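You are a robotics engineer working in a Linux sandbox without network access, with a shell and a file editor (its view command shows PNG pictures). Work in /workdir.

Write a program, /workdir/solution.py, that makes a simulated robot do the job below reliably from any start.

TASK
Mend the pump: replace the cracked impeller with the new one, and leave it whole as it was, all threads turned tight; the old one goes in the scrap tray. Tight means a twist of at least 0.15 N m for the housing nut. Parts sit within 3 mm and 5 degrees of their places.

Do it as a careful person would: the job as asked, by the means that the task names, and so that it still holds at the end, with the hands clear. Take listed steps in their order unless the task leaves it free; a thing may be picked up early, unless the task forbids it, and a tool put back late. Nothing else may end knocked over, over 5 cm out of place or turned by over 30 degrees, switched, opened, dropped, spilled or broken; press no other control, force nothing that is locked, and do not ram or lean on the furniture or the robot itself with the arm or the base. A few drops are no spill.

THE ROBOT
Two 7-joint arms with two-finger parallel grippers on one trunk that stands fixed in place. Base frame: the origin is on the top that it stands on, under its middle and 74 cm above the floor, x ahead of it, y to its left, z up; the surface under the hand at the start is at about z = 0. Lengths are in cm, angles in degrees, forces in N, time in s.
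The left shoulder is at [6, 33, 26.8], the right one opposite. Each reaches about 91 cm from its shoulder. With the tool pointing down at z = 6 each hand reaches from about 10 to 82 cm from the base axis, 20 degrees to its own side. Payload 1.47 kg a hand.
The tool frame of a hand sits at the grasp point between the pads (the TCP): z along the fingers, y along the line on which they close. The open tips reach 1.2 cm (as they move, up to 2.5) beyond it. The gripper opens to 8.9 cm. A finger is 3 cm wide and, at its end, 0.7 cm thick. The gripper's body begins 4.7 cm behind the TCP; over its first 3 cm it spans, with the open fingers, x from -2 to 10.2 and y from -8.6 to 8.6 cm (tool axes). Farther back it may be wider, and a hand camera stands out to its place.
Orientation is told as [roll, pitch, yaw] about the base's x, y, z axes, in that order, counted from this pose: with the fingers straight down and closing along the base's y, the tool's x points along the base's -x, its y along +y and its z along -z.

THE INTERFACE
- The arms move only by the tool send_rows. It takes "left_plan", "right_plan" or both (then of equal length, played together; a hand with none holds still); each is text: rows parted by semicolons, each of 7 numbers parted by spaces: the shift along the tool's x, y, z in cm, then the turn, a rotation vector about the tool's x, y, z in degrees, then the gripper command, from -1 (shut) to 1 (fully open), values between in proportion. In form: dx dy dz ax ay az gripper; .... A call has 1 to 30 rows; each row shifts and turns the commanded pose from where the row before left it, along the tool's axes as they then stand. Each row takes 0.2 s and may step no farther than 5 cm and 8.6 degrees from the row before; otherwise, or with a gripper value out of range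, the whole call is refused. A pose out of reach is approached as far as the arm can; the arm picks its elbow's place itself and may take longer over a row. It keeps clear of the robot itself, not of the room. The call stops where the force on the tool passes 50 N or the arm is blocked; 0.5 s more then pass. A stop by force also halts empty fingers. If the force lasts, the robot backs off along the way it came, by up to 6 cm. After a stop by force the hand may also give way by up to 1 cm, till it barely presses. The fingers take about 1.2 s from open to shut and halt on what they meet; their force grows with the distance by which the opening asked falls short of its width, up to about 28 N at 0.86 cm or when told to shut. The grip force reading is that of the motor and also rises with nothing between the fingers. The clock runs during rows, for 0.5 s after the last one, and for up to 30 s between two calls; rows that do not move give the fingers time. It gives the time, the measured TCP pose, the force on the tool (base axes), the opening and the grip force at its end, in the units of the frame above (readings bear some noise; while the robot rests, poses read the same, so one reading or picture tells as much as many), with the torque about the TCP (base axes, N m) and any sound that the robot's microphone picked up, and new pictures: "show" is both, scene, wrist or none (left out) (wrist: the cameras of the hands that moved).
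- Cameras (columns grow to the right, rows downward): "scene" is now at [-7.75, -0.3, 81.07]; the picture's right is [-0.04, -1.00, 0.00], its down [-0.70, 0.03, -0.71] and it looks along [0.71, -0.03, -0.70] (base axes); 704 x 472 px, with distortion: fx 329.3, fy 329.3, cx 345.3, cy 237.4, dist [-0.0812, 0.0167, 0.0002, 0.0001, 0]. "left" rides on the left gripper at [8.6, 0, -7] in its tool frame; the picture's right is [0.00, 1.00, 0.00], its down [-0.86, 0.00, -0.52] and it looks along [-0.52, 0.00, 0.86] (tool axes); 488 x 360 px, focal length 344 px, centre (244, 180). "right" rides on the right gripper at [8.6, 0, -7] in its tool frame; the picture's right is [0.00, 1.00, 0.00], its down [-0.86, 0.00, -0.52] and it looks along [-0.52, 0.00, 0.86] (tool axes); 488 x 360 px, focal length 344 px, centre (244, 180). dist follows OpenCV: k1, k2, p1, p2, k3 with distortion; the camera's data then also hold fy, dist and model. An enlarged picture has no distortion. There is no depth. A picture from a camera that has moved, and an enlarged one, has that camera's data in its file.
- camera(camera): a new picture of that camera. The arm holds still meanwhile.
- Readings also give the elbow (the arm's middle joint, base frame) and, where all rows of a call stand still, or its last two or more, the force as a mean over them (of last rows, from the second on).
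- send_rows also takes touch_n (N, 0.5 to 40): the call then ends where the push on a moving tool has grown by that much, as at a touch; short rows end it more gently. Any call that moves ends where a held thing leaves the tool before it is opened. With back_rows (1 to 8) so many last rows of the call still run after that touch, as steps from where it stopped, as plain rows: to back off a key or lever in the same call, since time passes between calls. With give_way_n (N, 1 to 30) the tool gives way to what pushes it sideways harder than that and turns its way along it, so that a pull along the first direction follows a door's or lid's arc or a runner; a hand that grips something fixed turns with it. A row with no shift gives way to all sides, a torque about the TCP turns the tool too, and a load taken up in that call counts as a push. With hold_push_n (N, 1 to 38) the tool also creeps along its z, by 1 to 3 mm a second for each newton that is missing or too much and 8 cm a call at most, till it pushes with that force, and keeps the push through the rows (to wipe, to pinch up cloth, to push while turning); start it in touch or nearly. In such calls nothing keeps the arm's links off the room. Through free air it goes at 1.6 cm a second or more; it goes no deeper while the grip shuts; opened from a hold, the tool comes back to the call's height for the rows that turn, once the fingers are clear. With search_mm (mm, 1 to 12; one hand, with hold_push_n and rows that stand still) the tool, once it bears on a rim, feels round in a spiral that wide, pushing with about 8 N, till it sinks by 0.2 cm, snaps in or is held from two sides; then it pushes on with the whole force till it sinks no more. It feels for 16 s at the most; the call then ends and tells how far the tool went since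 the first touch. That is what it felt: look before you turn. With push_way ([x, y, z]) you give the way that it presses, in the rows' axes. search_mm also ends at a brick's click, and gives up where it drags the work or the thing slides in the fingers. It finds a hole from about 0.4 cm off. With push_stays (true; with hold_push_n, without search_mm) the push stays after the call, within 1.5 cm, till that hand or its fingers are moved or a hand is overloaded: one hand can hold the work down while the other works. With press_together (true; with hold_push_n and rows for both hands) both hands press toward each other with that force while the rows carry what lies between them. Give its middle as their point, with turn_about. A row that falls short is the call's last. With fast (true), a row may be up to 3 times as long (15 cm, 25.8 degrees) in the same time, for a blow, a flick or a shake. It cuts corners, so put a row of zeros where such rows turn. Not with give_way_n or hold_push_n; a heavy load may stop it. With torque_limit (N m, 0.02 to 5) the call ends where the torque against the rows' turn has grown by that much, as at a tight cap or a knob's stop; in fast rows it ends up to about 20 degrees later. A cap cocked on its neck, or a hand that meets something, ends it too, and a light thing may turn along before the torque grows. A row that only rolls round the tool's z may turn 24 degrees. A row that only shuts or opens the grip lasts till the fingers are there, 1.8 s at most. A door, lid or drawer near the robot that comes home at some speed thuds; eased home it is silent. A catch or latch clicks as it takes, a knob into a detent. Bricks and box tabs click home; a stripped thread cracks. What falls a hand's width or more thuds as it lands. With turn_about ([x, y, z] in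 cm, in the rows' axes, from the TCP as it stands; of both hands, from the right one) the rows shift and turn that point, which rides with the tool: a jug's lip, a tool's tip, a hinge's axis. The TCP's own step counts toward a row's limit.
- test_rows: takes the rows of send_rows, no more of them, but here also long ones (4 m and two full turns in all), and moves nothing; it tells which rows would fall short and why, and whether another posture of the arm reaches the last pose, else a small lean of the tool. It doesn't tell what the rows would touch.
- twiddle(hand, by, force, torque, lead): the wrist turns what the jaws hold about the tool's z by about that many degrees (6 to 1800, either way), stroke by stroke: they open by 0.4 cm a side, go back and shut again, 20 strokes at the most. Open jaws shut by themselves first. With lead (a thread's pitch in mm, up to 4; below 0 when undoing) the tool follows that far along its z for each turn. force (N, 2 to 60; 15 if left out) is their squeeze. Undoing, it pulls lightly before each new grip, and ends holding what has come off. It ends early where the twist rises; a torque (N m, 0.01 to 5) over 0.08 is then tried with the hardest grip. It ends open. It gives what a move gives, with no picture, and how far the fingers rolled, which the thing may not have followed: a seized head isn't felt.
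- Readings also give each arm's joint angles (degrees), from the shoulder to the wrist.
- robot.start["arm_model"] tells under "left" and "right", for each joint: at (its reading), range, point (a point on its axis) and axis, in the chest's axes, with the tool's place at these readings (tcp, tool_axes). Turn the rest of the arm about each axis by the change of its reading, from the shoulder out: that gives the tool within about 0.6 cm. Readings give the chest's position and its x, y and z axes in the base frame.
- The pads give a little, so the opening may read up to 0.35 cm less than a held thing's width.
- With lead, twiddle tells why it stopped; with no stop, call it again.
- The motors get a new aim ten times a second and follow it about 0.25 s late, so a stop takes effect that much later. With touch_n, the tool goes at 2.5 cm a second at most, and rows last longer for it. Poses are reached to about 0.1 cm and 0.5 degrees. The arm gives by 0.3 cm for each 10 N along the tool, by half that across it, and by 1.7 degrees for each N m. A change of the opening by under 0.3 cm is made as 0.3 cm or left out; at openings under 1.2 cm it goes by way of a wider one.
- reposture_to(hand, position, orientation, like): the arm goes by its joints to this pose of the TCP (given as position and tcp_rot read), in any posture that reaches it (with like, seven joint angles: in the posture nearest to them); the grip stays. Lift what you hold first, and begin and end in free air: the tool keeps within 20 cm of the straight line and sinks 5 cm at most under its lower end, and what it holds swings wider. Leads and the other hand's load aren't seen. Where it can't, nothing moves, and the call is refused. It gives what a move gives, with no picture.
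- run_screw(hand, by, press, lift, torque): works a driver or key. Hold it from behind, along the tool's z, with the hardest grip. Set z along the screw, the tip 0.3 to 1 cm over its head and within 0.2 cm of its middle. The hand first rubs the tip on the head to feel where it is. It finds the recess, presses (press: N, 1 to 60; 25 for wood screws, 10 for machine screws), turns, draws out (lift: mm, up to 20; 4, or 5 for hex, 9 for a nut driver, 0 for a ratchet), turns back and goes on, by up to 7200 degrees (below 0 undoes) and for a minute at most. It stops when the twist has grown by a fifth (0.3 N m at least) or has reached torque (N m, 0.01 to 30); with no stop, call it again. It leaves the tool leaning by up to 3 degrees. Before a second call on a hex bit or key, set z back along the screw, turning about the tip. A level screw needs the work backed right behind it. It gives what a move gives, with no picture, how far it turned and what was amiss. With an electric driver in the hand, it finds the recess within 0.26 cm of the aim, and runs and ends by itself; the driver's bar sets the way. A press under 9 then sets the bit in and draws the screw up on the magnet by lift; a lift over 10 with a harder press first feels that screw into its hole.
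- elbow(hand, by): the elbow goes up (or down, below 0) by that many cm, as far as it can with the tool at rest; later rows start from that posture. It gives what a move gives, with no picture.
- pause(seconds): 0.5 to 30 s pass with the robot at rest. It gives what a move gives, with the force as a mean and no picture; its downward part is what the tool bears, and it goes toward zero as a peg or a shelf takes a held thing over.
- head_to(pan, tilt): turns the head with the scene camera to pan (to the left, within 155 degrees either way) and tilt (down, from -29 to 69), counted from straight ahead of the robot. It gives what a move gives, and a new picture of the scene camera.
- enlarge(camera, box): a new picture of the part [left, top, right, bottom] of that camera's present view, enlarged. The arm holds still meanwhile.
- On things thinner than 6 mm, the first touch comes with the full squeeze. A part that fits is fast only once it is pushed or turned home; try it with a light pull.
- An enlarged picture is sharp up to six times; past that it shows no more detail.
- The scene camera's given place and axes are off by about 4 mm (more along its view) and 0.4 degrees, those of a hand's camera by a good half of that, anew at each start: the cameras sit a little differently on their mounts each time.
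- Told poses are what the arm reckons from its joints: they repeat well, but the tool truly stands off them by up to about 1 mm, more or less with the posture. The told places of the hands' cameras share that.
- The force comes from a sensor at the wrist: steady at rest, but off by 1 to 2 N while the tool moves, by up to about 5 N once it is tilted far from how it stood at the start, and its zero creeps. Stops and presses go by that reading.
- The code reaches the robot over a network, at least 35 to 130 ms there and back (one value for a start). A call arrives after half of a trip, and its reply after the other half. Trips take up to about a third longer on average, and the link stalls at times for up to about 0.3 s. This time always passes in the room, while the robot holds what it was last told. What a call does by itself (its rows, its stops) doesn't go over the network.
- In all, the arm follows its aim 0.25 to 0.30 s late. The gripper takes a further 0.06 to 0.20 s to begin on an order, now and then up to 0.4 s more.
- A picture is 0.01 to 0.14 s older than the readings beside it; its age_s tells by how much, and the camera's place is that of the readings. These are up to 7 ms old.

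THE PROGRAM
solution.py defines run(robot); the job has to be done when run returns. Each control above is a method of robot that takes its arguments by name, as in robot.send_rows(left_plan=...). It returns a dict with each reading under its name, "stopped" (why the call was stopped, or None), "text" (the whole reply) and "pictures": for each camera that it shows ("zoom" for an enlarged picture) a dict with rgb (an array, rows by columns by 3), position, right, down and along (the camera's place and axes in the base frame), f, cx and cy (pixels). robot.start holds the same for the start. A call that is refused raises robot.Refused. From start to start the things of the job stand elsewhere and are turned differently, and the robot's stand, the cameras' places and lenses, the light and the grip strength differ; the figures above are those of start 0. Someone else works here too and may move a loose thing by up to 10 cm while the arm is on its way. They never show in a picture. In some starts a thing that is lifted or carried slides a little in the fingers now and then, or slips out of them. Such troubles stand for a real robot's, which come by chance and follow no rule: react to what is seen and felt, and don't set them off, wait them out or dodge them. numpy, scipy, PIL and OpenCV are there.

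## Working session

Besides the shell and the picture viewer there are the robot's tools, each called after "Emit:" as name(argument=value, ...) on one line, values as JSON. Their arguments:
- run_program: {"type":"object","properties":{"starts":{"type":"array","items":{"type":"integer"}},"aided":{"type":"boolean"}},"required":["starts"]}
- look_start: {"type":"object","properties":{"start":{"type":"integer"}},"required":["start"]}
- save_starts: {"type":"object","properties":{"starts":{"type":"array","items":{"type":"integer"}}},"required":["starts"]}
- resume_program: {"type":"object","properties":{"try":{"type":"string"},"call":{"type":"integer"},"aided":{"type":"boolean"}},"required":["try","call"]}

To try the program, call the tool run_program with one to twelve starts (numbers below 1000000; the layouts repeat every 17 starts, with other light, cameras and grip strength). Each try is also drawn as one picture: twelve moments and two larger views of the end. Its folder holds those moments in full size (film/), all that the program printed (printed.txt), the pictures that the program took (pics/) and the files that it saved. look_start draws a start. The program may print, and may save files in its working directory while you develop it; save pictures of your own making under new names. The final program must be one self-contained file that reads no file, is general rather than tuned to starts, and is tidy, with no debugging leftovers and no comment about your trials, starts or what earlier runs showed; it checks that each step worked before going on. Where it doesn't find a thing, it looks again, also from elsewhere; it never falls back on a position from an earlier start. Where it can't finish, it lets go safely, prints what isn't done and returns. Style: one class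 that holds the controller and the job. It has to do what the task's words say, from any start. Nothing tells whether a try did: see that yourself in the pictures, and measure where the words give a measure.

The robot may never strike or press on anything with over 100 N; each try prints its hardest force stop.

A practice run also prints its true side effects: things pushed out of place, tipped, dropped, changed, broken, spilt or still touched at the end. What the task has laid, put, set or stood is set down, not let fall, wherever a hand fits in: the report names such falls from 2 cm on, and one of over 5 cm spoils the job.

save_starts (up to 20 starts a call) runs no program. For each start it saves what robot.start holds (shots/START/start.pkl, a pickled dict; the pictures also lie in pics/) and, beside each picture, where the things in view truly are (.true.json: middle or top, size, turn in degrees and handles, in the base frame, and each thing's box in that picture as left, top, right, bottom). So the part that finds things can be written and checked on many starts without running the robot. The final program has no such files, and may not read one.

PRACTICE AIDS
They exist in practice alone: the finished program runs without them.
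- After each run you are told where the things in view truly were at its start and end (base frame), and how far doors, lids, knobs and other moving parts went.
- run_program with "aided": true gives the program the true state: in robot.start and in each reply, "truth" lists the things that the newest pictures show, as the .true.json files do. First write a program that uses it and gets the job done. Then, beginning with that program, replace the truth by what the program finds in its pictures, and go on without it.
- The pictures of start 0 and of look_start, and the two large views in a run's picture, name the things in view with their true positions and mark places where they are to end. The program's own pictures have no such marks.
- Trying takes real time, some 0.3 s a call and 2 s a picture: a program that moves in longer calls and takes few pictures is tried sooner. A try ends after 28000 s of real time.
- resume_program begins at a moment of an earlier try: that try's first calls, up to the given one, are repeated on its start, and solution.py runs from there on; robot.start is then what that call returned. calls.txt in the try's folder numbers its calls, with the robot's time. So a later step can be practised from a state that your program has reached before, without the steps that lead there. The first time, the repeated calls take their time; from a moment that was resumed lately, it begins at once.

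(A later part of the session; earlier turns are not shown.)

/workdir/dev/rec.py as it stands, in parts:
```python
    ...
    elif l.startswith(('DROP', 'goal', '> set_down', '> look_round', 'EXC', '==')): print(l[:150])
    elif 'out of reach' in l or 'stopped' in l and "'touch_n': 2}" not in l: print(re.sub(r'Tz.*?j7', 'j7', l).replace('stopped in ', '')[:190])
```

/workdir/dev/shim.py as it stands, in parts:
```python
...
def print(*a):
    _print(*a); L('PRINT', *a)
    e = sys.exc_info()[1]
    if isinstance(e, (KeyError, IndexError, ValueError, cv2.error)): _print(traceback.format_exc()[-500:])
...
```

Emit:
run_program(starts=[336,337,338,339,340,341,342,343,344,345,346,347])

```text
start 336: the program ran to its end; ended at 1140 s after 812 calls; force stops 0; side effects: none; picture: runs/060_start336/film.png
truly, at the start (base frame, cm): impeller middle [12.7, 6.5, 1.1], turned -49.0 degrees; pump housing middle [32.2, -10.0, 9.9], turned -90.0 degrees; housing nut middle [35.6, -10.0, 11.5], turned -90.0 degrees; housing nut middle [28.7, -6.0, 11.5], turned -90.0 degrees; housing nut middle [28.7, -14.0, 11.5], turned -90.0 degrees; scrap tray top [39.0, 11.5, 1.3], turned -90.0 degrees; scrap tray middle [39.0, 11.5, 2.3], turned -90.0 degrees; water pump leaflet middle [59.6, 23.7, 13.3], turned -90.0 degrees; water pump body middle [31.0, -10.0, 6.4], turned -90.0 degrees; water pump kit board middle [33.0, -10.0, 0.5], turned -90.0 degrees
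truly, at the end (base frame, cm): pump housing middle [32.3, -9.9, 9.9], turned -90.0 degrees; housing nut middle [35.7, -9.9, 11.5], turned 60.0 degrees; housing nut middle [28.8, -5.9, 11.5], turned 105.0 degrees; housing nut middle [28.8, -13.9, 11.5], turned 6.0 degrees; cracked impeller middle [39.1, 11.4, 2.4], turned -120.0 degrees; scrap tray top [39.0, 11.5, 1.3], turned -90.0 degrees
end 1140.4

start 337: the program ran to its end; ended at 1154 s after 826 calls; force stops 0; side effects: none; picture: runs/060_start337/film.png
truly, at the start (base frame, cm): impeller middle [9.4, 0.4, 1.1], turned 82.0 degrees; pump housing middle [27.2, -10.0, 9.9], turned -90.0 degrees; housing nut middle [30.6, -10.0, 11.5], turned -90.0 degrees; housing nut middle [23.7, -6.0, 11.5], turned -90.0 degrees; housing nut middle [23.7, -14.0, 11.5], turned -90.0 degrees; scrap tray top [29.9, 8.5, 1.3], turned 57.0 degrees; scrap tray middle [29.9, 8.5, 2.3], turned 57.0 degrees; water pump leaflet middle [55.5, 20.2, 13.3], turned -88.0 degrees; striped t-shirt middle [56.9, -23.0, 3.9], its own corners (two of the hem, then the upper outer ends) [[64.9, -23.4, 0.6], [57.3, -25.3, 0.5], [55.2, -13.2, 0.5], [62.9, -30.3, 0.7]], the middle of its top edge [47.8, -17.7, 0.5], 17% lying open; water pump body middle [26.0, -10.0, 6.4], turned -90.0 degrees; white washing basket middle [57.7, -22.0, 4.5], turned -90.0 degrees; water pump kit board middle [28.0, -10.0, 0.5], turned -90.0 degrees
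truly, at the end (base frame, cm): impeller middle [25.9, -10.0, 8.6], turned 90.0 degrees; pump housing middle [27.1, -10.0, 9.9], turned -90.0 degrees; housing nut middle [30.5, -10.0, 11.5], turned -102.0 degrees; housing nut middle [23.6, -6.0, 11.5], turned -6.0 degrees; housing nut middle [23.6, -14.0, 11.5], turned 92.0 degrees; cracked impeller middle [29.7, 8.5, 2.4], turned -120.0 degrees; scrap tray top [29.9, 8.4, 1.3], turned 57.0 degrees
To take off the housing: the housing slipped out of the fingers.
end 1154.1

start 338: the program ran to its end; ended at 1267 s after 860 calls; force stops 0; side effects: none; picture: runs/060_start338/film.png
truly, at the start (base frame, cm): impeller middle [74.8, 12.5, 1.9], turned -73.0 degrees; pump housing middle [60.0, -2.2, 9.9], turned -180.0 degrees; housing nut middle [60.0, -5.6, 11.5], turned -180.0 degrees; housing nut middle [64.0, 1.3, 11.5], turned -180.0 degrees; housing nut middle [56.0, 1.3, 11.5], turned -180.0 degrees; scrap tray top [81.5, -9.0, 1.3], turned 180.0 degrees; striped t-shirt middle [47.0, -31.8, 3.9], its own corners (two of the hem, then the upper outer ends) [[46.5, -39.9, 0.6], [44.7, -32.3, 0.5], [56.8, -30.2, 0.5], [39.7, -37.9, 0.7]], the middle of its top edge [52.3, -22.8, 0.5], 17% lying open; white washing basket middle [48.0, -32.7, 4.5], turned 180.0 degrees; water pump body middle [60.0, -1.0, 6.4], turned 180.0 degrees; water pump kit board middle [60.0, -3.0, 0.5], turned 180.0 degrees
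truly, at the end (base frame, cm): impeller middle [60.2, -0.9, 8.6], turned 91.0 degrees; pump housing middle [60.3, -2.0, 9.9], turned -180.0 degrees; housing nut middle [60.2, -5.5, 11.5], turned -53.0 degrees; housing nut middle [64.2, 1.4, 11.5], turned -49.0 degrees; housing nut middle [56.2, 1.4, 11.5], turned 174.0 degrees; cracked impeller middle [82.1, -9.0, 2.4], turned 117.0 degrees; scrap tray top [81.6, -9.0, 1.3], turned 180.0 degrees; blue enamel mug middle [33.4, -79.8, 16.0], turned -30.0 degrees; striped t-shirt middle [47.0, -31.8, 3.9], its own corners (two of the hem, then the upper outer ends) [[46.5, -39.9, 0.6], [44.7, -32.3, 0.5], [56.8, -30.2, 0.5], [39.7, -37.9, 0.7]], the middle of its top edge [52.3, -22.8, 0.5], 17% lying open; white washing basket middle [48.0, -32.7, 4.5], turned 180.0 degrees
end 1266.5

start 339: the program ran to its end; ended at 1224 s after 830 calls; force stops 0; side effects: none; picture: runs/060_start339/film.png
truly, at the start (base frame, cm): impeller middle [22.3, -1.0, 2.0], turned 17.0 degrees; pump housing middle [27.2, -15.0, 9.9], turned -90.0 degrees; housing nut middle [30.6, -15.0, 11.5], turned -90.0 degrees; housing nut middle [23.7, -11.0, 11.5], turned -90.0 degrees; housing nut middle [23.7, -19.0, 11.5], turned -90.0 degrees; scrap tray top [34.0, 6.5, 1.3], turned -90.0 degrees; water pump leaflet middle [54.8, 13.0, 13.3], turned -89.0 degrees; scrap tray middle [34.0, 6.5, 2.3], turned -90.0 degrees; water pump body middle [26.0, -15.0, 6.4], turned -90.0 degrees; water pump kit board middle [28.0, -15.0, 0.5], turned -90.0 degrees; striped t-shirt middle [56.9, -28.0, 3.9], its own corners (two of the hem, then the upper outer ends) [[64.9, -28.4, 0.6], [57.3, -30.3, 0.5], [55.2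, -18.2, 0.5], [62.9, -35.3, 0.7]], the middle of its top edge [47.8, -22.7, 0.5], 17% lying open; white washing basket middle [57.7, -27.0, 4.5], turned -90.0 degrees
truly, at the end (base frame, cm): pump housing middle [27.0, -14.9, 9.9], turned -90.0 degrees; housing nut middle [30.4, -14.9, 11.5], turned -3.0 degrees; housing nut middle [23.5, -10.9, 11.5], turned -14.0 degrees; housing nut middle [23.5, -18.9, 11.5], turned 41.0 degrees; cracked impeller middle [34.0, 6.3, 2.4], turned 120.0 degrees; scrap tray top [34.0, 6.5, 1.3], turned -90.0 degrees
To take off the third nut: the third nut slipped out of the fingers.
end 1223.8

start 340: the program ran to its end; ended at 1315 s after 862 calls; force stops 0; side effects: none; picture: runs/060_start340/film.png
truly, at the start (base frame, cm): impeller middle [75.0, 12.6, 1.9], turned -99.0 degrees; pump housing middle [60.0, -2.2, 9.9], turned -180.0 degrees; housing nut middle [60.0, -5.6, 11.5], turned -180.0 degrees; housing nut middle [64.0, 1.3, 11.5], turned -180.0 degrees; housing nut middle [56.0, 1.3, 11.5], turned -180.0 degrees; scrap tray top [81.5, -9.0, 1.3], turned 180.0 degrees; striped t-shirt middle [47.0, -31.8, 3.9], its own corners (two of the hem, then the upper outer ends) [[46.5, -39.9, 0.6], [44.7, -32.3, 0.5], [56.8, -30.2, 0.5], [39.7, -37.9, 0.7]], the middle of its top edge [52.3, -22.8, 0.5], 17% lying open; white washing basket middle [48.0, -32.7, 4.5], turned 180.0 degrees; water pump body middle [60.0, -1.0, 6.4], turned 180.0 degrees; water pump kit board middle [60.0, -3.0, 0.5], turned 180.0 degrees
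truly, at the end (base frame, cm): impeller middle [60.2, -1.0, 8.6], turned 0.0 degrees; pump housing middle [60.2, -2.2, 9.9], turned 180.0 degrees; housing nut middle [60.1, -5.6, 11.5], turned -57.0 degrees; housing nut middle [64.1, 1.3, 11.5], turned -55.0 degrees; housing nut middle [56.2, 1.3, 11.5], turned -169.0 degrees; cracked impeller middle [82.3, -8.9, 2.4], turned 116.0 degrees; scrap tray top [81.6, -9.0, 1.3], turned 180.0 degrees; blue enamel mug middle [33.4, -79.8, 16.0], turned -30.0 degrees; red enamel mug middle [15.5, -81.6, 16.0], turned -160.0 degrees; long gas lighter middle [-3.3, -75.0, 13.2], turned 0.0 degrees; striped t-shirt middle [47.0, -31.8, 3.9], its own corners (two of the hem, then the upper outer ends) [[46.5, -39.9, 0.6], [44.7, -32.3, 0.5], [56.8, -30.2, 0.5], [39.7, -37.9, 0.7]], the middle of its top edge [52.3, -22.8, 0.5], 17% lying open; white washing basket middle [48.0, -32.7, 4.5], turned 180.0 degrees
end 1315.3

start 341: the program ran to its end; ended at 1373 s after 920 calls; force stops 0; side effects: none; picture: runs/060_start341/film.png
truly, at the start (base frame, cm): impeller middle [73.8, 11.4, 2.0], turned 71.0 degrees; pump housing middle [60.0, -2.2, 9.9], turned -180.0 degrees; housing nut middle [60.0, -5.6, 11.5], turned -180.0 degrees; housing nut middle [64.0, 1.3, 11.5], turned -180.0 degrees; housing nut middle [56.0, 1.3, 11.5], turned -180.0 degrees; scrap tray top [81.5, -9.0, 1.3], turned -180.0 degrees; striped t-shirt middle [47.0, -31.8, 3.9], its own corners (two of the hem, then the upper outer ends) [[46.5, -39.9, 0.6], [44.7, -32.3, 0.5], [56.8, -30.2, 0.5], [39.7, -37.9, 0.7]], the middle of its top edge [52.3, -22.8, 0.5], 17% lying open; white washing basket middle [48.0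, -32.7, 4.5], turned 180.0 degrees; water pump body middle [60.0, -1.0, 6.4], turned -180.0 degrees; water pump kit board middle [60.0, -3.0, 0.5], turned -180.0 degrees
truly, at the end (base frame, cm): impeller middle [60.1, -1.0, 8.6], turned -180.0 degrees; pump housing middle [60.1, -2.1, 9.9], turned 180.0 degrees; housing nut middle [60.1, -5.6, 11.5], turned 160.0 degrees; housing nut middle [64.1, 1.3, 11.5], turned -92.0 degrees; housing nut middle [56.1, 1.3, 11.5], turned 149.0 degrees; cracked impeller middle [81.7, -8.8, 2.4], turned 119.0 degrees; scrap tray top [81.5, -9.0, 1.3], turned 180.0 degrees; blue enamel mug middle [33.4, -79.8, 16.0], turned -30.0 degrees; red enamel mug middle [15.5, -81.6, 16.0], turned -160.0 degrees; striped t-shirt middle [47.0, -31.8, 3.9], its own corners (two of the hem, then the upper outer ends) [[46.5, -39.9, 0.6], [44.7, -32.3, 0.5], [56.8, -30.2, 0.5], [39.7, -37.9, 0.7]], the middle of its top edge [52.3, -22.8, 0.5], 17% lying open; white washing basket middle [48.0, -32.7, 4.5], turned 180.0 degrees
To take off the second nut: the second nut slipped out of the fingers.
To run the first nut down: the first nut is not where it was seen.
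end 1372.6

start 342: the program ran to its end; ended at 1441 s after 910 calls; force stops 0; side effects: none; picture: runs/060_start342/film.png
truly, at the start (base frame, cm): impeller middle [7.3, 13.4, 1.1], turned 111.0 degrees; pump housing middle [27.2, 0.0, 9.9], turned -90.0 degrees; housing nut middle [30.6, 0.0, 11.5], turned -90.0 degrees; housing nut middle [23.7, 4.0, 11.5], turned -90.0 degrees; housing nut middle [23.7, -4.0, 11.5], turned -90.0 degrees; scrap tray top [34.0, 21.5, 1.3], turned -90.0 degrees; water pump leaflet middle [56.6, 26.2, 13.3], turned -89.0 degrees; scrap tray middle [34.0, 21.5, 2.3], turned -90.0 degrees; striped t-shirt middle [56.8, -13.0, 3.9], its own corners (two of the hem, then the upper outer ends) [[64.9, -13.4, 0.6], [57.3, -15.3, 0.5], [55.2, -3.2, 0.5], [62.9, -20.3, 0.7]], the middle of its top edge [47.8, -7.7, 0.5], 17% lying open; white washing basket middle [57.7, -12.0, 4.5], turned -90.0 degrees; water pump body middle [26.0, 0.0, 6.4], turned -90.0 degrees; water pump kit board middle [28.0, 0.0, 0.5], turned -90.0 degrees
truly, at the end (base frame, cm): pump housing middle [26.5, 0.6, 9.9], turned -86.0 degrees; housing nut middle [44.8, -7.2, 1.1], turned -23.0 degrees; housing nut middle [38.0, 7.0, 1.9], turned 12.0 degrees; housing nut middle [30.0, -15.0, 1.9], turned 70.0 degrees; cracked impeller middle [34.1, 21.8, 2.4], turned -28.0 degrees; scrap tray top [34.0, 21.5, 1.3], turned -90.0 degrees; striped t-shirt middle [57.1, -12.5, 3.9], its own corners (two of the hem, then the upper outer ends) [[65.1, -13.0, 0.6], [57.6, -14.8, 0.5], [55.4, -2.7, 0.5], [63.2, -19.8, 0.7]], the middle of its top edge [48.0, -7.3, 0.5], 17% lying open; white washing basket middle [58.0, -11.5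, 4.5], turned -90.0 degrees; water pump kit board middle [28.0, 0.0, 0.5], turned -90.0 degrees; water pump body middle [25.4, 0.6, 6.4], turned -86.0 degrees; scrap tray middle [34.0, 21.5, 2.3], turned -90.0 degrees; water pump leaflet middle [56.6, 26.2, 13.3], turned -89.0 degrees
To fit the new impeller: the new impeller is not where it was seen.
To fit the new impeller: the right hand did not get through.
To run the first nut down: the first nut slipped out of the fingers.
To run the first nut down: the first nut slipped out of the fingers.
To run the first nut down: the first nut was missed by the fingers.
To run the first nut down: the first nut slipped out of the fingers.
To run the first nut down: the first nut is not where it was seen.
To run the first nut down: the right hand did not get through.
To run the first nut down: the right wrist has flipped over.
To run the first nut down: the right wrist has flipped over.
To run the first nut down: the first nut slipped out of the fingers.
To run the first nut down: the first nut was missed by the fingers.
To run the first nut down: the first nut slipped out of the fingers.
To run the first nut down: the first nut was missed by the fingers.
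GAVE UP 8
end 1441.2

start 343: the program ran to its end; ended at 1206 s after 852 calls; force stops 0; side effects: none; picture: runs/060_start343/film.png
truly, at the start (base frame, cm): impeller middle [18.7, -7.6, 2.0], turned 93.0 degrees; pump housing middle [27.2, -20.0, 9.9], turned -90.0 degrees; housing nut middle [30.6, -20.0, 11.5], turned -90.0 degrees; housing nut middle [23.7, -16.0, 11.5], turned -90.0 degrees; housing nut middle [23.7, -24.0, 11.5], turned -90.0 degrees; scrap tray top [30.8, -2.4, 1.3], turned 5.0 degrees; scrap tray middle [30.8, -2.4, 2.3], turned 5.0 degrees; water pump leaflet middle [55.2, 7.9, 13.3], turned -91.0 degrees; water pump body middle [26.0, -20.0, 6.4], turned -90.0 degrees; water pump kit board middle [28.0, -20.0, 0.5], turned -90.0 degrees; striped t-shirt middle [56.8, -33.0, 3.9], its own corners (two of the hem, then the upper outer ends) [[64.9, -33.5, 0.6], [57.3, -35.3, 0.5], [55.2, -23.2, 0.5], [62.9, -40.3, 0.7]], the middle of its top edge [47.8, -27.7, 0.5], 17% lying open; white washing basket middle [57.7, -32.0, 4.5], turned -90.0 degrees
truly, at the end (base frame, cm): pump housing middle [27.3, -20.1, 9.9], turned -90.0 degrees; housing nut middle [30.7, -20.1, 11.5], turned 37.0 degrees; housing nut middle [23.8, -16.1, 11.5], turned -124.0 degrees; housing nut middle [23.8, -24.0, 11.5], turned 47.0 degrees; cracked impeller middle [30.9, -2.5, 2.4], turned -148.0 degrees; scrap tray top [30.8, -2.4, 1.3], turned 5.0 degrees
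To run the second nut down: the second nut was missed by the fingers.
end 1206.0

start 344: the program ran to its end; ended at 1435 s after 935 calls; force stops 0; side effects: none; picture: runs/060_start344/film.png
truly, at the start (base frame, cm): impeller middle [75.5, 13.1, 1.7], turned -140.0 degrees; pump housing middle [60.0, -2.2, 9.9], turned -180.0 degrees; housing nut middle [60.0, -5.6, 11.5], turned -180.0 degrees; housing nut middle [64.0, 1.3, 11.5], turned -180.0 degrees; housing nut middle [56.0, 1.3, 11.5], turned -180.0 degrees; scrap tray top [81.5, -9.0, 1.3], turned 180.0 degrees; striped t-shirt middle [47.0, -31.8, 3.9], its own corners (two of the hem, then the upper outer ends) [[46.5, -39.9, 0.6], [44.7, -32.3, 0.5], [56.8, -30.2, 0.5], [39.7, -37.9, 0.7]], the middle of its top edge [52.3, -22.8, 0.5], 17% lying open; white washing basket middle [48.0, -32.7, 4.5], turned 180.0 degrees; water pump body middle [60.0, -1.0, 6.4], turned 180.0 degrees; water pump kit board middle [60.0, -3.0, 0.5], turned 180.0 degrees
truly, at the end (base frame, cm): impeller middle [60.1, -0.9, 8.6], turned 90.0 degrees; pump housing middle [59.1, -0.3, 9.9], turned 60.0 degrees; housing nut middle [60.0, -5.5, 11.5], turned -53.0 degrees; housing nut middle [64.0, 1.4, 11.5], turned -95.0 degrees; housing nut middle [56.1, 1.4, 11.5], turned 179.0 degrees; cracked impeller middle [82.1, -8.9, 2.4], turned 119.0 degrees; scrap tray top [81.6, -8.9, 1.3], turned -180.0 degrees; egg middle [55.0, -77.0, 14.1], turned 20.0 degrees; striped t-shirt middle [47.0, -31.8, 3.9], its own corners (two of the hem, then the upper outer ends) [[46.5, -39.9, 0.6], [44.7, -32.3, 0.5], [56.8, -30.2, 0.5], [39.7, -37.9, 0.7]], the middle of its top edge [52.3, -22.8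, 0.5], 17% lying open; white washing basket middle [48.0, -32.7, 4.5], turned 180.0 degrees
To take off the second nut: the second nut slipped out of the fingers.
To take off the housing: the housing slipped out of the fingers.
To put the housing back: the housing slipped out of the fingers.
end 1435.1

start 345: the program ran to its end; ended at 1274 s after 861 calls; force stops 0; side effects: none; picture: runs/060_start345/film.png
truly, at the start (base frame, cm): impeller middle [15.3, 15.0, 1.1], turned 175.0 degrees; pump housing middle [32.2, 0.0, 9.9], turned -90.0 degrees; housing nut middle [35.6, 0.0, 11.5], turned -90.0 degrees; housing nut middle [28.7, 4.0, 11.5], turned -90.0 degrees; housing nut middle [28.7, -4.0, 11.5], turned -90.0 degrees; scrap tray top [39.0, 21.5, 1.3], turned -90.0 degrees; water pump body middle [31.0, 0.0, 6.4], turned -90.0 degrees; scrap tray middle [39.0, 21.5, 2.3], turned -90.0 degrees; water pump kit board middle [33.0, 0.0, 0.5], turned -90.0 degrees; water pump leaflet middle [60.8, 32.1, 13.3], turned -89.0 degrees; striped t-shirt middle [61.8, -13.0, 3.9], its own corners (two of the hem, then the upper outer ends) [[69.9, -13.4, 0.6], [62.3, -15.3, 0.5], [60.2, -3.2, 0.5], [67.9, -20.3, 0.7]], the middle of its top edge [52.8, -7.7, 0.5], 17% lying open; white washing basket middle [62.7, -12.0, 4.5], turned -90.0 degrees
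truly, at the end (base frame, cm): pump housing middle [32.2, 0.0, 9.9], turned -91.0 degrees; housing nut middle [35.6, 0.0, 11.5], turned -65.0 degrees; housing nut middle [28.7, 4.0, 11.5], turned 29.0 degrees; housing nut middle [28.6, -3.9, 11.5], turned 155.0 degrees; cracked impeller middle [39.1, 21.4, 2.4], turned -121.0 degrees; scrap tray top [39.1, 21.5, 1.3], turned -90.0 degrees
end 1273.8

start 346: the program ran to its end; ended at 1175 s after 809 calls; force stops 0; side effects: none; picture: runs/060_start346/film.png
truly, at the start (base frame, cm): impeller middle [11.8, -10.9, 1.7], turned -125.0 degrees; pump housing middle [27.2, -20.0, 9.9], turned -90.0 degrees; housing nut middle [30.6, -20.0, 11.5], turned -90.0 degrees; housing nut middle [23.7, -16.0, 11.5], turned -90.0 degrees; housing nut middle [23.7, -24.0, 11.5], turned -90.0 degrees; scrap tray top [25.7, -1.8, 1.3], turned 62.0 degrees; water pump leaflet middle [57.1, 6.2, 13.3], turned -89.0 degrees; scrap tray middle [25.7, -1.8, 2.3], turned 62.0 degrees; striped t-shirt middle [56.8, -33.0, 3.9], its own corners (two of the hem, then the upper outer ends) [[64.9, -33.5, 0.6], [57.3, -35.3, 0.5], [55.2, -23.2, 0.5], [62.9, -40.3, 0.7]], the middle of its top edge [47.8, -27.7, 0.5], 17% lying open; water pump body middle [26.0, -20.0, 6.4], turned -90.0 degrees; water pump kit board middle [28.0, -20.0, 0.5], turned -90.0 degrees; white washing basket middle [57.7, -32.0, 4.5], turned -90.0 degrees
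truly, at the end (base frame, cm): pump housing middle [27.3, -20.1, 9.9], turned -90.0 degrees; housing nut middle [30.7, -20.1, 11.5], turned -82.0 degrees; housing nut middle [23.8, -16.1, 11.5], turned -156.0 degrees; housing nut middle [23.8, -24.1, 11.5], turned -68.0 degrees; cracked impeller middle [25.7, -1.8, 2.4], turned -150.0 degrees; scrap tray top [25.7, -1.9, 1.3], turned 62.0 degrees
end 1175.3

start 347: the program ran to its end; ended at 1183 s after 840 calls; force stops 0; side effects: none; picture: runs/060_start347/film.png
truly, at the start (base frame, cm): impeller middle [13.6, 6.1, 2.0], turned 27.0 degrees; pump housing middle [27.2, -5.0, 9.9], turned -90.0 degrees; housing nut middle [30.6, -5.0, 11.5], turned -90.0 degrees; housing nut middle [23.7, -1.0, 11.5], turned -90.0 degrees; housing nut middle [23.7, -9.0, 11.5], turned -90.0 degrees; scrap tray top [34.0, 16.5, 1.3], turned -90.0 degrees; water pump leaflet middle [54.8, 21.0, 13.3], turned -90.0 degrees; scrap tray middle [34.0, 16.5, 2.3], turned -90.0 degrees; water pump body middle [26.0, -5.0, 6.4], turned -90.0 degrees; water pump kit board middle [28.0, -5.0, 0.5], turned -90.0 degrees; striped t-shirt middle [56.8, -18.0, 3.9], its own corners (two of the hem, then the upper outer ends) [[64.9, -18.5, 0.6], [57.3, -20.3, 0.5], [55.2, -8.2, 0.5], [62.9, -25.3, 0.7]], the middle of its top edge [47.8, -12.7, 0.5], 17% lying open; white washing basket middle [57.7, -17.0, 4.5], turned -90.0 degrees
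truly, at the end (base frame, cm): pump housing middle [27.3, -5.0, 9.9], turned -90.0 degrees; housing nut middle [30.6, -5.0, 11.5], turned -88.0 degrees; housing nut middle [23.7, -1.1, 11.5], turned -93.0 degrees; housing nut middle [23.7, -9.0, 11.5], turned -95.0 degrees; cracked impeller middle [34.0, 16.5, 2.4], turned -30.0 degrees; scrap tray top [34.0, 16.5, 1.3], turned -90.0 degrees
To take off the third nut: the third nut slipped out of the fingers.
end 1183.3
```

```bash
cd /workdir; awk '/== step 8/,0' runs/060_start342/log.txt | grep -v '^> \(choose\|let_go\|put_on\|find\|pick_up\|see_held\)\|^   test' | sed -E "s/ Tz \S+//; s/ j \[[^]]*\]//; s/ send [0-9.]+//; s/'touch_n'/t/; s/stopped in row [0-9]+ \([a-z]+ hand\): //; s/; the commanded.*//; s/ moved.*//; s/  +/ /g; s/To run the first nut down: //" | cut -c1-150 | awk '/inspect/{skip=1} /match|PRINT/{skip=0} !skip' | head -150
```

```text
== step 8 run the first nut down call 524 clock 748.0
 match 59 first nut r 3 [ 38. -0.97 0.92 -60.97 0. 0. ] q 0.96
 goal [ 38. -0.97 4.02 -60.97 0. 0. ] cost 0.263
 532 r [38.0, -0.96, 20.06] [0.1, 0.2, -61.0] F [-0.3, -0.4, -0.4] w 4.26 
 533 r [37.97, -0.97, 9.58] [0.1, 0.2, -61.1] F [-0.9, -0.3, -0.8] w 4.26 {t: 12} 
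 match 60 first nut r 1 [ 38. -1. 0.92 -61.24 0. 0. ] q 0.97
 536 r [38.05, -1.02, 8.06] [0.1, -0.3, -61.1] F [-0.6, -0.5, -0.6] w 4.26 {t: 12} 
 537 r [37.91, -0.93, 4.25] [0.1, 0.2, -60.6] F [-0.2, -0.2, -0.8] w 4.26 {t: 6} 
 538 r [37.91, -0.94, 4.06] [0.1, 0.2, -60.6] F [-0.5, -0.4, -0.9] w 4.26 {t: 6} 
 539 r [37.93, -0.97, 4.08] [0.1, 0.2, -60.6] F [-0.6, -0.4, -0.9] w 2.13 
 540 r [38.0, -1.0, 6.98] [0.1, 0.2, -60.6] F [-0.8, -0.3, -1.1] w 0.0 foot -6.78 ['the held thing left the tool
PRINT the first nut slipped out of the fingers.
 match 61 first nut r 3 [ 36.22 -0.23 0.9 -56.48 0. 0. ] q 0.65
 match 62 first nut r 3 [ 37.13 -0.79 2. 342.77 -26.67 -85.96] q 0.95
 goal [ 35.89 -0.4 3.79 -197.23 0. 0. ] cost 1.755
 549 r [35.89, -0.39, 19.96] [0.0, 0.1, 162.6] F [-0.6, -0.3, -0.6] w 4.14 
 550 r [35.89, -0.38, 9.29] [0.0, 0.1, 162.6] F [-0.8, -0.2, -0.7] w 4.14 {t: 12} 
 match 63 first nut r 1 [ 37.16 -0.78 2. 341.83 -28.06 -85.51] q 0.89
 match 64 first nut r 1 [ 37.16 -0.78 2. 341.98 -27.85 -85.58] q 0.89
 553 r [35.94, -0.37, 7.78] [0.0, 0.1, 162.6] F [-0.4, -0.3, -0.7] w 4.14 {t: 12} 
 554 r [35.94, -0.39, 4.12] [0.0, 0.1, 162.6] F [-0.6, -0.4, -0.8] w 4.14 {t: 6} 
 555 r [35.92, -0.38, 3.8] [0.0, 0.1, 162.6] F [-0.4, -0.5, -0.8] w 4.14 {t: 6} 
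 556 r [35.91, -0.39, 3.79] [0.0, 0.1, 162.6] F [-0.4, -0.4, -0.8] w 2.13 
 557 r [35.93, -0.33, 6.82] [0.0, 0.1, 162.6] F [-0.8, -0.4, -1.1] w 2.13 foot -5.57 
 match 65 first nut r 0.8 [ 37.19 -0.72 5.03 341.04 -27.83 -87.68] q 0.99
 grasp [ -1.32 -0. -1.79 538.44 0.34 91.89]
> set_down
 match 66 first nut r 0.8 [ 37.18 -0.74 5.01 339.85 -27.91 -87.5 ] q 0.99
 grasp [ -1.32 0.01 -1.82 537.26 0.47 91.74]
 goal [ 38.05 -8.26 3.85 -87.55 -1.76 0.22] cost 0.177
 562 r [38.16, -7.94, 20.03] [-0.2, -1.6, -87.5] F [-0.8, -0.2, -1.0] w 2.13 foot 7.58 
 563 r [38.05, -8.26, 9.34] [-0.2, -1.6, -87.6] F [-0.5, 0.0, -0.7] w 2.13 foot -3.11 {t: 12} 
 564 r [38.1, -8.27, 4.84] [-0.2, -1.6, -87.6] F [-0.5, -0.4, -0.9] w 2.13 foot -7.61 {t: 2.5} 
 565 r [38.03, -8.24, 3.82] [-0.2, -1.6, -87.6] F [-1.0, -0.8, 0.7] w 2.13 foot -8.63 {t: 2} ['TOUCH']
 566 r [38.02, -8.24, 3.81] [-0.2, -1.6, -87.6] F [-0.4, -0.4, -0.4] w 3.57 
 567 r [38.03, -8.19, 8.27] [-0.5, -1.7, -87.6] F [-0.9, -0.5, -0.8] w 3.57 
 match 67 first nut r 3 [ 38.01 -7.06 2. 446.93 90. -0.53] q 0.92
 match 68 first nut r 3 [38. -7.06 2. 89.63 90. -0.58] q 0.91
 goal [ 38. -9.25 3.82 -270.33 30. -0.18] cost 3.0
 575 r [37.95, -18.6, 19.98] [0.4, -30.0, 89.6] F [-0.1, -0.4, -1.2] w 4.26 
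 576 r [38.02, -11.97, 8.59] [0.3, -30.0, 89.8] F [-0.3, -0.8, -1.4] w 4.26 {t: 12} 
 match 69 first nut r 1 [ 37.88 -7.09 2. 452.27 89.66 7.85] q 1.00
 579 r [37.89, -11.31, 7.33] [-0.2, -30.1, 89.5] F [-0.2, -0.4, -1.5] w 4.26 {t: 12} 
 580 r [37.97, -9.45, 4.02] [-0.2, -30.1, 89.5] F [-0.3, -0.3, -1.8] w 4.26 {t: 6} 
 581 r [37.9, -9.26, 3.77] [-0.1, -30.1, 89.5] F [-0.3, -0.3, -1.5] w 4.26 {t: 6} 
 582 r [37.97, -9.25, 3.82] [0.2, -30.0, 89.3] F [0.6, -0.2, -0.7] w 2.13 
 583 r [37.97, -9.27, 6.76] [0.3, -29.9, 89.3] F [-0.2, -0.9, -1.9] w 2.13 foot -5.67 
 match 70 first nut r 0.8 [ 37.89 -6.92 4.92 452.56 91.43 2.48] q 0.99
 grasp [ 1.12 0.1 -2.77 722.47 2.58 -61.52]
> set_down
 match 71 first nut r 0.8 [ 37.88 -6.91 4.91 454.92 91.39 2.19] q 0.99
 grasp [ 1.13 0.1 -2.78 724.9 2.36 -61.48]
 goal [ 37.85 -2.9 3.34 -94.9 61.46 -2.91] cost 6.316
 588 r [38.18, -5.19, 22.54] [-35.5, 48.2, -136.1] F [0.1, -0.3, -2.9] w 2.13 foot 9.55 
 589 r [37.86, -3.19, 20.16] [-4.4, 61.4, -97.7] F [0.0, -0.2, -2.3] w 0.0 foot 7.24 ['heard: thud', 'the held thing left the tool
PRINT the first nut slipped out of the fingers.
 match 72 first nut r 3 [ 39.89 -2.98 0.9 629.51 0. 0. ] q 0.31
 match 73 first nut r 3 [ 41.59 -2.18 1.61 377.13 18.85 -61.16] q 0.39
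 match 74 first nut r 3 [ 37.28 -1.95 0.9 629.98 0. 0. ] q 0.17
 match 75 first nut r 3 [ 36.5 0.01 1.61 286.45 -61.38 -18.12] q 0.24
> look_round first nut
 602 r [28.65, -0.17, 28.25] [0.2, -0.1, -16.4] F [-1.0, -0.5, -0.5] w 8.89 
 603 r [25.98, -0.24, 27.96] [-0.2, -0.1, 49.6] F [-0.6, -0.5, -0.4] w 8.89 
 match 76 first nut r 2.6 [ 39.47 -12.3 0.9 4.9 0. 0. ] q 0.58
 match 77 first nut r 2.6 [ 38.91 -12.11 1.1 180.17 -0.26 90. ] q 0.91
 match 78 first nut r 2.6 [48.03 6.18 0. -1.65 0. 0. ] q 0.45
 match 79 first nut r 2.6 [ 46.84 6.14 0.71 167.44 13.91 62.47] q 0.54
 match 80 first nut r 2.6 [33.84 2.03 0.9 -0.73 0. 0. ] q 0.40
 match 81 first nut r 2.6 [ 34.11 0.11 2. 300.63 -77.44 -45.86] q 0.57
 match 82 first nut r 2.6 [14.54 24.87 0.9 2.73 0. 0. ] q 0.50
 match 83 first nut r 2.6 [ 14.44 23.69 1.61 278.43 -63.31 -9.39] q 0.65
 match 84 first nut r 2.6 [24.95 8.44 0.9 0. 0. 0. ] q 0.00
 match 85 first nut r 2.6 [ 23.16 7.87 4. 155.03 38. 81.58] q 0.66
 match 86 first nut r 2 [ 38.78 -12.12 1.1 179.89 0.18 90. ] q 0.89
 match 87 first nut r 2 [ 38.44 -11.93 2. 180.46 -0.73 90. ] q 0.91
 goal [ 40.28 -12.85 2.93 -75. 24.15 6.47] cost 17.474
 617 r [42.4, -20.57, 20.07] [0.1, 25.1, -75.0] F [-0.6, -0.8, -1.2] w 4.26 
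 618 r [40.88, -15.08, 7.89] [0.1, 25.0, -74.8] F [-0.5, -0.5, -1.2] w 4.26 {t: 12} 
 match 88 first nut r 1 [ 38.42 -12.5 1.1 183.18 -4.99 89.86] q 0.90
 match 89 first nut r 1 [ 38.44 -12.4 2. 181.66 -2.61 89.96] q 0.96
 621 r [40.37, -14.79, 7.46] [0.1, 25.0, -74.8] F [-0.5, -0.6, -1.3] w 4.26 {t: 12} 
 622 r [40.17, -13.72, 5.38] [0.1, 24.8, -75.0] F [-0.3, -0.2, -1.0] w 4.26 {t: 6} ['TOUCH']
 623 r [40.13, -13.92, 5.47] [0.0, 24.8, -75.0] F [-0.4, -0.7, -1.1] w 4.26 
 624 r [40.12, -13.89, 5.47] [0.0, 24.8, -75.0] F [-0.4, -0.7, -1.2] w 4.26 
 625 r [40.49, -15.22, 8.31] [0.1, 24.8, -75.0] F [-0.6, -0.5, -1.4] w 4.26 
PRINT the first nut was missed by the fingers.
 627 r [25.32, -56.0, 33.01] [0.0, -0.2, -152.3] F [-0.5, -0.1, -0.6] w 4.26 
> tuck right
 628 repo 937.0 r [25.35, -56.82, 32.14] [0.5, -0.1, 126.3] F [-0.8, -0.4, -0.5] w 4.26 {'position': [25.3936399322804, -56.769877852102276, 32.110632
 match 90 first nut r 3 [ 38.42 -11.94 2. 179. 1.57 89.99] q 0.94
 goal [ 39.72 -11.96 3.79 -285. 0. 0. ] cost 0.376
 636 r [39.75, -12.03, 9.24] [0.1, 0.3, 75.0] F [-0.5, -0.4, -0.4] w 4.14 {t: 12} 
 match 91 first nut r 1 [ 38.45 -11.84 2. 179.04 1.51 89.99] q 0.96
 639 r [39.79, -11.91, 7.75] [0.1, -0.3, 75.1] F [-0.8, 0.0, -0.5] w 4.14 {t: 12} 
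 640 r [39.75, -11.85, 4.06] [-0.2, 0.1, 75.0] F [-1.0, 0.1, -0.4] w 4.14 {t: 6} 
 641 r [39.68, -11.88, 3.77] [-0.2, 0.1, 75.0] F [-0.9, 0.0, -0.8] w 4.14 {t: 6} 
 642 r [39.78, -11.83, 3.79] [-0.2, 0.1, 75.0] F [-0.9, 0.1, -0.5] w 1.94 
 643 r [39.71, -11.88, 6.75] [-0.2, 0.1, 75.0] F [-1.0, -0.1, -1.3] w 1.94 foot -5.64 
 match 92 first nut r 0.8 [ 39.62 -12.23 4.96 179.04 1.51 89.99] q 0.00
 grasp [ -0.36 0. -1.79 464.19 87.48 21.88]
> set_down
 match 93 first nut r 0.8 [ 39.62 -12.23 4.96 179.04 1.51 89.99] q 0.00
 grasp [ -0.36 0. -1.79 464.19 87.48 21.88]
 goal [ 38. -13. 3.79 -30. 0. 0. ] cost 0.0
 648 r [38.29, -12.77, 19.95] [-0.1, -0.3, -79.3] F [-0.8, -0.4, -1.4] w 1.94 foot 7.56 
 649 r [37.98, -13.01, 20.02] [-0.1, -0.1, -29.7] F [-0.7, -0.5, -1.0] w 1.94 foot 7.63 
 650 r [37.99, -13.06, 9.27] [-0.1, -0.1, -29.8] F [-1.0, 0.1, -0.9] w 0.0 foot -3.12 {t: 12} ['the held thing left the tool
PRINT the first nut slipped out of the fingers.
 match 94 first nut r 3 [ 35. -11.51 0.9 433.14 0. 0. ] q 0.28
 match 95 first nut r 3 [ 36.11 -11.36 2. 346.13 -21.58 -87.37] q 0.45
 match 96 first nut r 3 [ 35.77 -13. 0.9 435.45 0. 0. ] q 0.14
 match 97 first nut r 3 [ 36.56 -11.25 1.61 375.01 16.58 -61.82] q 0.38
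> look_round first nut
 662 r [26.0, -0.06, 27.98] [-0.3, 0.1, 62.6] F [-0.6, -0.6, -0.9] w 8.89 
 match 98 first nut r 2.6 [ 33.03 -10.26 0.9 0.38 0. 0. ] q 0.73
 match 99 first nut r 2.6 [ 34.08 -11.3 2. 317.49 -60.81 -66.34] q 0.81
 match 100 first nut r 2.6 [24.27 8.62 0.9 0. 0. 0. ] q 0.00
 match 101 first nut r 2.6 [ 24.8 5.73 4. 361.82 2.85 -89.95] q 0.61
 match 102 first nut r 2.6 [33.26 2.3 0.9 -0.92 0. 0. ] q 0.41
 match 103 first nut r 2.6 [ 32.43 1.16 4. 128.87 70.07 56.48] q 0.54
 match 104 first nut r 2.6 [41.23 28.42 0. 2.11 0. 0. ] q 0.34
 match 105 first nut r 2.6 [ 41.97 29.25 1.1 382.43 34.34 -83.19] q 0.53
 match 106 first nut r 2.6 [14.73 17.78 0.9 -0.39 0. 0. ] q 0.31
 match 107 first nut r 2.6 [ 14.11 14.09 1.61 114.67 58.16 26.71] q 0.38
 match 108 first nut r 2 [ 34.13 -11.24 2. 311.55 -67.35 -59.7 ] q 0.71
 match 109 first nut r 2 [ 33.69 -10.57 0.92 87.93 0. 0. ] q 0.85
 goal [ 33.69 -10.57 4.02 -232.07 0. 0. ] cost 0.0
 676 r [33.71, -10.55, 19.95] [-0.1, -0.2, 127.7] F [-0.9, -0.1, -0.6] w 4.22 
 677 r [33.65, -10.58, 9.52] [-0.1, -0.2, 127.9] F [-0.5, -0.5, -1.2] w 4.22 {t: 12} 
 match 110 first nut r 1 [ 33.58 -11.28 0.92 87.47 0. 0. ] q 0.82
 match 111 first nut r 1 [ 33.95 -9.51 2. 419.34 77.41 -45.9 ] q 0.98
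PRINT the first nut is not where it was seen.
 match 112 first nut r 3 [ 33.94 -9.51 2. 418.28 76.55 -47.32] q 0.97
 goal [ 32.7 -12.1 3.86 -133.35 58.03 -21.76] cost 11.401
PRINT the right hand did not get through.
 690 r [25.14, -55.95, 33.06] [0.0, -0.2, -0.2] F [-0.6, -0.3, -1.1] w 4.14 
> tuck right
 691 repo 1037.5 r [25.38, -56.75, 32.11] [0.9, 0.0, 126.5] F [-0.8, -0.3, -0.8] w 4.14 {'position': [25.3936399322804, -56.769877852102276, 32.110632
 match 113 first nut r 3 [ 33.94 -9.48 2. 420.84 78.6 -43.85] q 0.87
 match 114 first nut r 3 [ 32.3 -10.04 2. 153.12 40.69 80.27] q 0.76
 goal [ 32.53 -12. 3.82 -299.16 26.2 -14.62] cost 8.618
 699 r [29.0, -19.05, 20.02] [-13.5, -23.0, 92.7] F [-0.8, -0.4, -1.6] w 4.22 
 700 r [28.06, -20.23, 20.05] [0.3, -30.2, 60.7] F [-0.5, -0.3, -1.5] w 4.22 
 701 r [31.29, -14.42, 8.65] [0.2, -30.2, 60.9] F [-0.5, -0.2, -1.6] w 4.22 {t: 12} 
PRINT the right wrist has flipped over.
 703 r [25.18, -55.93, 33.1] [-0.1, 0.2, -15.0] F [-0.9, 0.3, -0.5] w 4.22 
> tuck right
 704 repo 1073.1 r [25.36, -56.76, 32.13] [0.8, 0.1, 126.3] F [-1.1, -0.2, -0.6] w 4.22 {'position': [25.3936399322804, -56.769877852102276, 32.110632
 match 115 first nut r 3 [ 33.91 -9.49 2. 418.97 77.12 -46.39] q 0.92
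 match 116 first nut r 3 [ 33.86 -9.47 2. 419.44 77.5 -45.75] q 0.85
```

```bash
cd /workdir && awk '/^ +704 repo/,0' runs/060_start342/log.txt | grep -v '^> \(choose\|let_go\|put_on\|find\|pick_up\|see_held\)\|^   test' | sed -E "s/ Tz \S+//; s/ j \[[^]]*\]//; s/ send [0-9.]+//; s/'touch_n'/t/; s/stopped in row [0-9]+ \([a-z]+ hand\): //; s/; the commanded.*//; s/ moved.*//; s/  +/ /g; s/To run the first nut down: //" | cut -c1-130 | grep 'PRINT\|goal.*cost\|q 0.[89]\|q 0.00\|q 1\|grasp\|TOUCH\|left the' | grep -v ' 1[5-9]\.[0-9]* .*cost' | head -50; grep -E "^ +(588|589|698|699|700|701) send" runs/060_start342/log.txt | cut -c1-140; grep -A5 "match 112 " runs/060_start342/log.txt | grep test | cut -c1-170; python3 - <<'E'
import re,glob
# slips per pick over all logged whole runs
import collections
c=collections.Counter()
for d in glob.glob('/workdir/runs/039_*')+glob.glob('/workdir/runs/051_*')+glob.glob('/workdir/runs/058_*')+glob.glob('/workdir/runs/060_*'):
    t=open(d+'/log.txt').read(); c[t.count('slipped out')]+=1
print(sorted(c.items()))
E
```

```text
 match 115 first nut r 3 [ 33.91 -9.49 2. 418.97 77.12 -46.39] q 0.92
 match 116 first nut r 3 [ 33.86 -9.47 2. 419.44 77.5 -45.75] q 0.85
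 goal [ 32.42 -11.97 3.82 -301.03 25.71 -15.46] cost 10.445
PRINT the right wrist has flipped over.
 match 117 first nut r 3 [ 33.93 -9.49 2. 418.42 76.67 -47.13] q 0.96
 goal [ 33.25 -10.6 3.79 -270. 0. 0. ] cost 0.539
 match 118 first nut r 1 [ 33.95 -9.5 2. 418.6 76.82 -46.9 ] q 0.98
 match 119 first nut r 0.8 [ 33.81 -9.36 5. 417.38 83.09 -39.37] q 0.98
 grasp [ 1.24 -0.53 -1.76 686.85 -39.91 -83.08]
 match 120 first nut r 0.8 [ 33.8 -9.36 4.97 417.61 83.21 -38.8 ] q 0.99
 grasp [ 1.24 -0.51 -1.79 687.08 -39.34 -83.21]
 goal [ 38. -1. 3.86 -240. 0. 0. ] cost 1.263
 739 r [38.02, -1.02, 3.76] [-0.1, -0.1, 120.1] F [-0.3, -0.2, -1.0] w 2.43 foot -8.63 {t: 2} ['TOUCH']
 match 121 first nut r 3 [ 37.87 0.29 2.07 447.17 91.72 7.68] q 0.98
 goal [ 38.05 -1.9 3.82 -265.21 29.9 2.5 ] cost 3.0
 match 122 first nut r 1 [ 37.89 0.27 2.07 447.6 91.66 8.36] q 0.99
 match 123 first nut r 0.8 [ 37.95 0.46 4.93 444. 91.29 1.95] q 1.00
 grasp [ 1.2 -0.13 -2.87 710.68 -4.48 -61.12]
 match 124 first nut r 0.8 [ 37.97 0.5 4.92 444.21 90.65 2.08] q 0.96
 grasp [ 1.23 -0.15 -2.89 710.85 -4.35 -60.48]
 goal [ 37.78 -5.1 3.42 -260.85 -60.4 -5.33] cost 6.297
 765 r [37.74, -5.11, 3.55] [7.3, 60.3, 103.6] F [-2.0, 0.8, 1.2] w 2.13 foot -9.55 {t: 2} ['TOUCH']
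 match 125 first nut r 3 [ 37.75 -7.06 0.93 451.06 0. 0. ] q 0.97
 goal [ 37.75 -7.06 4.03 -268.94 0. 0. ] cost 0.0
 match 126 first nut r 1 [ 37.78 -7.08 0.93 450.72 0. 0. ] q 1.00
 match 127 first nut r 0.8 [ 37.75 -6.99 3.85 450.07 -2.18 -0.53] q 0.97
 grasp [ 0.15 0.09 -3.2 718.75 0. 0. ]
 goal [ 30.56 -0.2 13.7 -179.94 0. 0. ] cost 0.0
 786 r [37.66, -7.05, 16.74] [-0.4, 0.1, 91.0] F [-0.8, -0.5, -0.9] w 0.0 foot 2.94 ['the held thing left the tool
PRINT the first nut slipped out of the fingers.
 match 133 first nut r 2.6 [ 33.64 -5.99 2.84 86.35 180. 0. ] q 0.82
 match 134 first nut r 2.6 [27.73 8.32 0.9 0. 0. 0. ] q 0.00
 match 140 first nut r 2.6 [29. 29.46 0.9 0. 0. 0. ] q 0.00
 match 142 first nut r 2 [ 33.65 -5.97 2.84 88.22 180. 0. ] q 0.86
 match 143 first nut r 2 [ 33.65 -5.97 2.84 92.24 180. 0. ] q 0.82
 goal [ 35.23 -5.92 3.82 -178.22 -0.93 29.99] cost 12.285
 match 144 first nut r 1 [ 33.63 -5.93 2.84 87.65 180. 0. ] q 0.93
 match 145 first nut r 1 [ 33.62 -5.92 2.84 91.79 180. 0. ] q 0.95
 820 r [36.53, -5.81, 6.15] [-0.2, -29.7, -178.2] F [-0.4, -0.3, -0.5] w 4.26 {t: 6} ['TOUCH']
PRINT the first nut was missed by the fingers.
 match 146 first nut r 3 [ 33.65 -5.96 2.84 89.9 180. 0. ] q 0.81
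 match 147 first nut r 3 [ 33.65 -5.96 2.84 91.93 180. 0. ] q 0.81
 goal [ 34.45 -5.96 3.56 -180. 0. 0. ] cost 2.06
 match 148 first nut r 1 [ 33.62 -5.97 2.84 88.44 180. 0. ] q 0.93
 match 149 first nut r 1 [ 33.62 -5.97 2.84 88.52 180. 0. ] q 0.94
 match 150 first nut r 0.8 [ 33.72 -5.98 5.96 306.56 55.59 -169.44] q 0.99
 grasp [ 0.71 0.01 -0.63 484.35 -52. 170.48]
 match 151 first nut r 0.8 [ 33.71 -5.97 5.95 303.45 46.76 -172.16] q 0.98
 grasp [ 0.71 -0. -0.64 481.51 -43.51 172.9 ]
 goal [ 37.96 -7.69 3.6 -273.26 -1.63 0.51] cost 0.17
   588 send 860.6 r [38.18, -5.19, 22.54] [-35.5, 48.2, -136.1] F [0.1, -0.3, -2.9] Tz 0.02 w 2.13 j [ 31 -18 -10 150  75  50 -92] foot 9.55
   589 send 862.5 r [37.86, -3.19, 20.16] [-4.4, 61.4, -97.7] F [0.0, -0.2, -2.3] Tz 0.01 w 0.0 j [  34  -13  -10  151   86   50 -128] foot 
   699 send 1056.5 r [29.0, -19.05, 20.02] [-13.5, -23.0, 92.7] F [-0.8, -0.4, -1.6] Tz -0.02 w 4.22 j [ 26 -64  -8 174  12  50 106]   
   700 send 1057.9 r [28.06, -20.23, 20.05] [0.3, -30.2, 60.7] F [-0.5, -0.3, -1.5] Tz -0.01 w 4.22 j [ 19 -72  -6 177  19  54 127]   
   701 send 1064.7 r [31.29, -14.42, 8.65] [0.2, -30.2, 60.9] F [-0.5, -0.2, -1.6] Tz -0.01 w 4.22 j [ 64 -28 -53 179 -28  -1 158]  {'touch_
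   test ["right hand would fall short: row 26, 29 (row 26: the arm would meet the robot's body; short by 1.9 cm and 0.0 degrees; another posture of the arm reaches the la
   test ["right hand would fall short: row 26, 27, 28, 29, 30 (row 26: the arm would meet the robot's body; short by 1.9 cm and 0.0 degrees; another posture of the arm re
   test ["right hand would fall short: row 26, 27, 28, 29, 30 (row 26: the arm would meet the robot's body; short by 1.9 cm and 0.0 degrees; another posture of the arm re
[(0, 31), (1, 11), (2, 4), (3, 1), (5, 1)]
```

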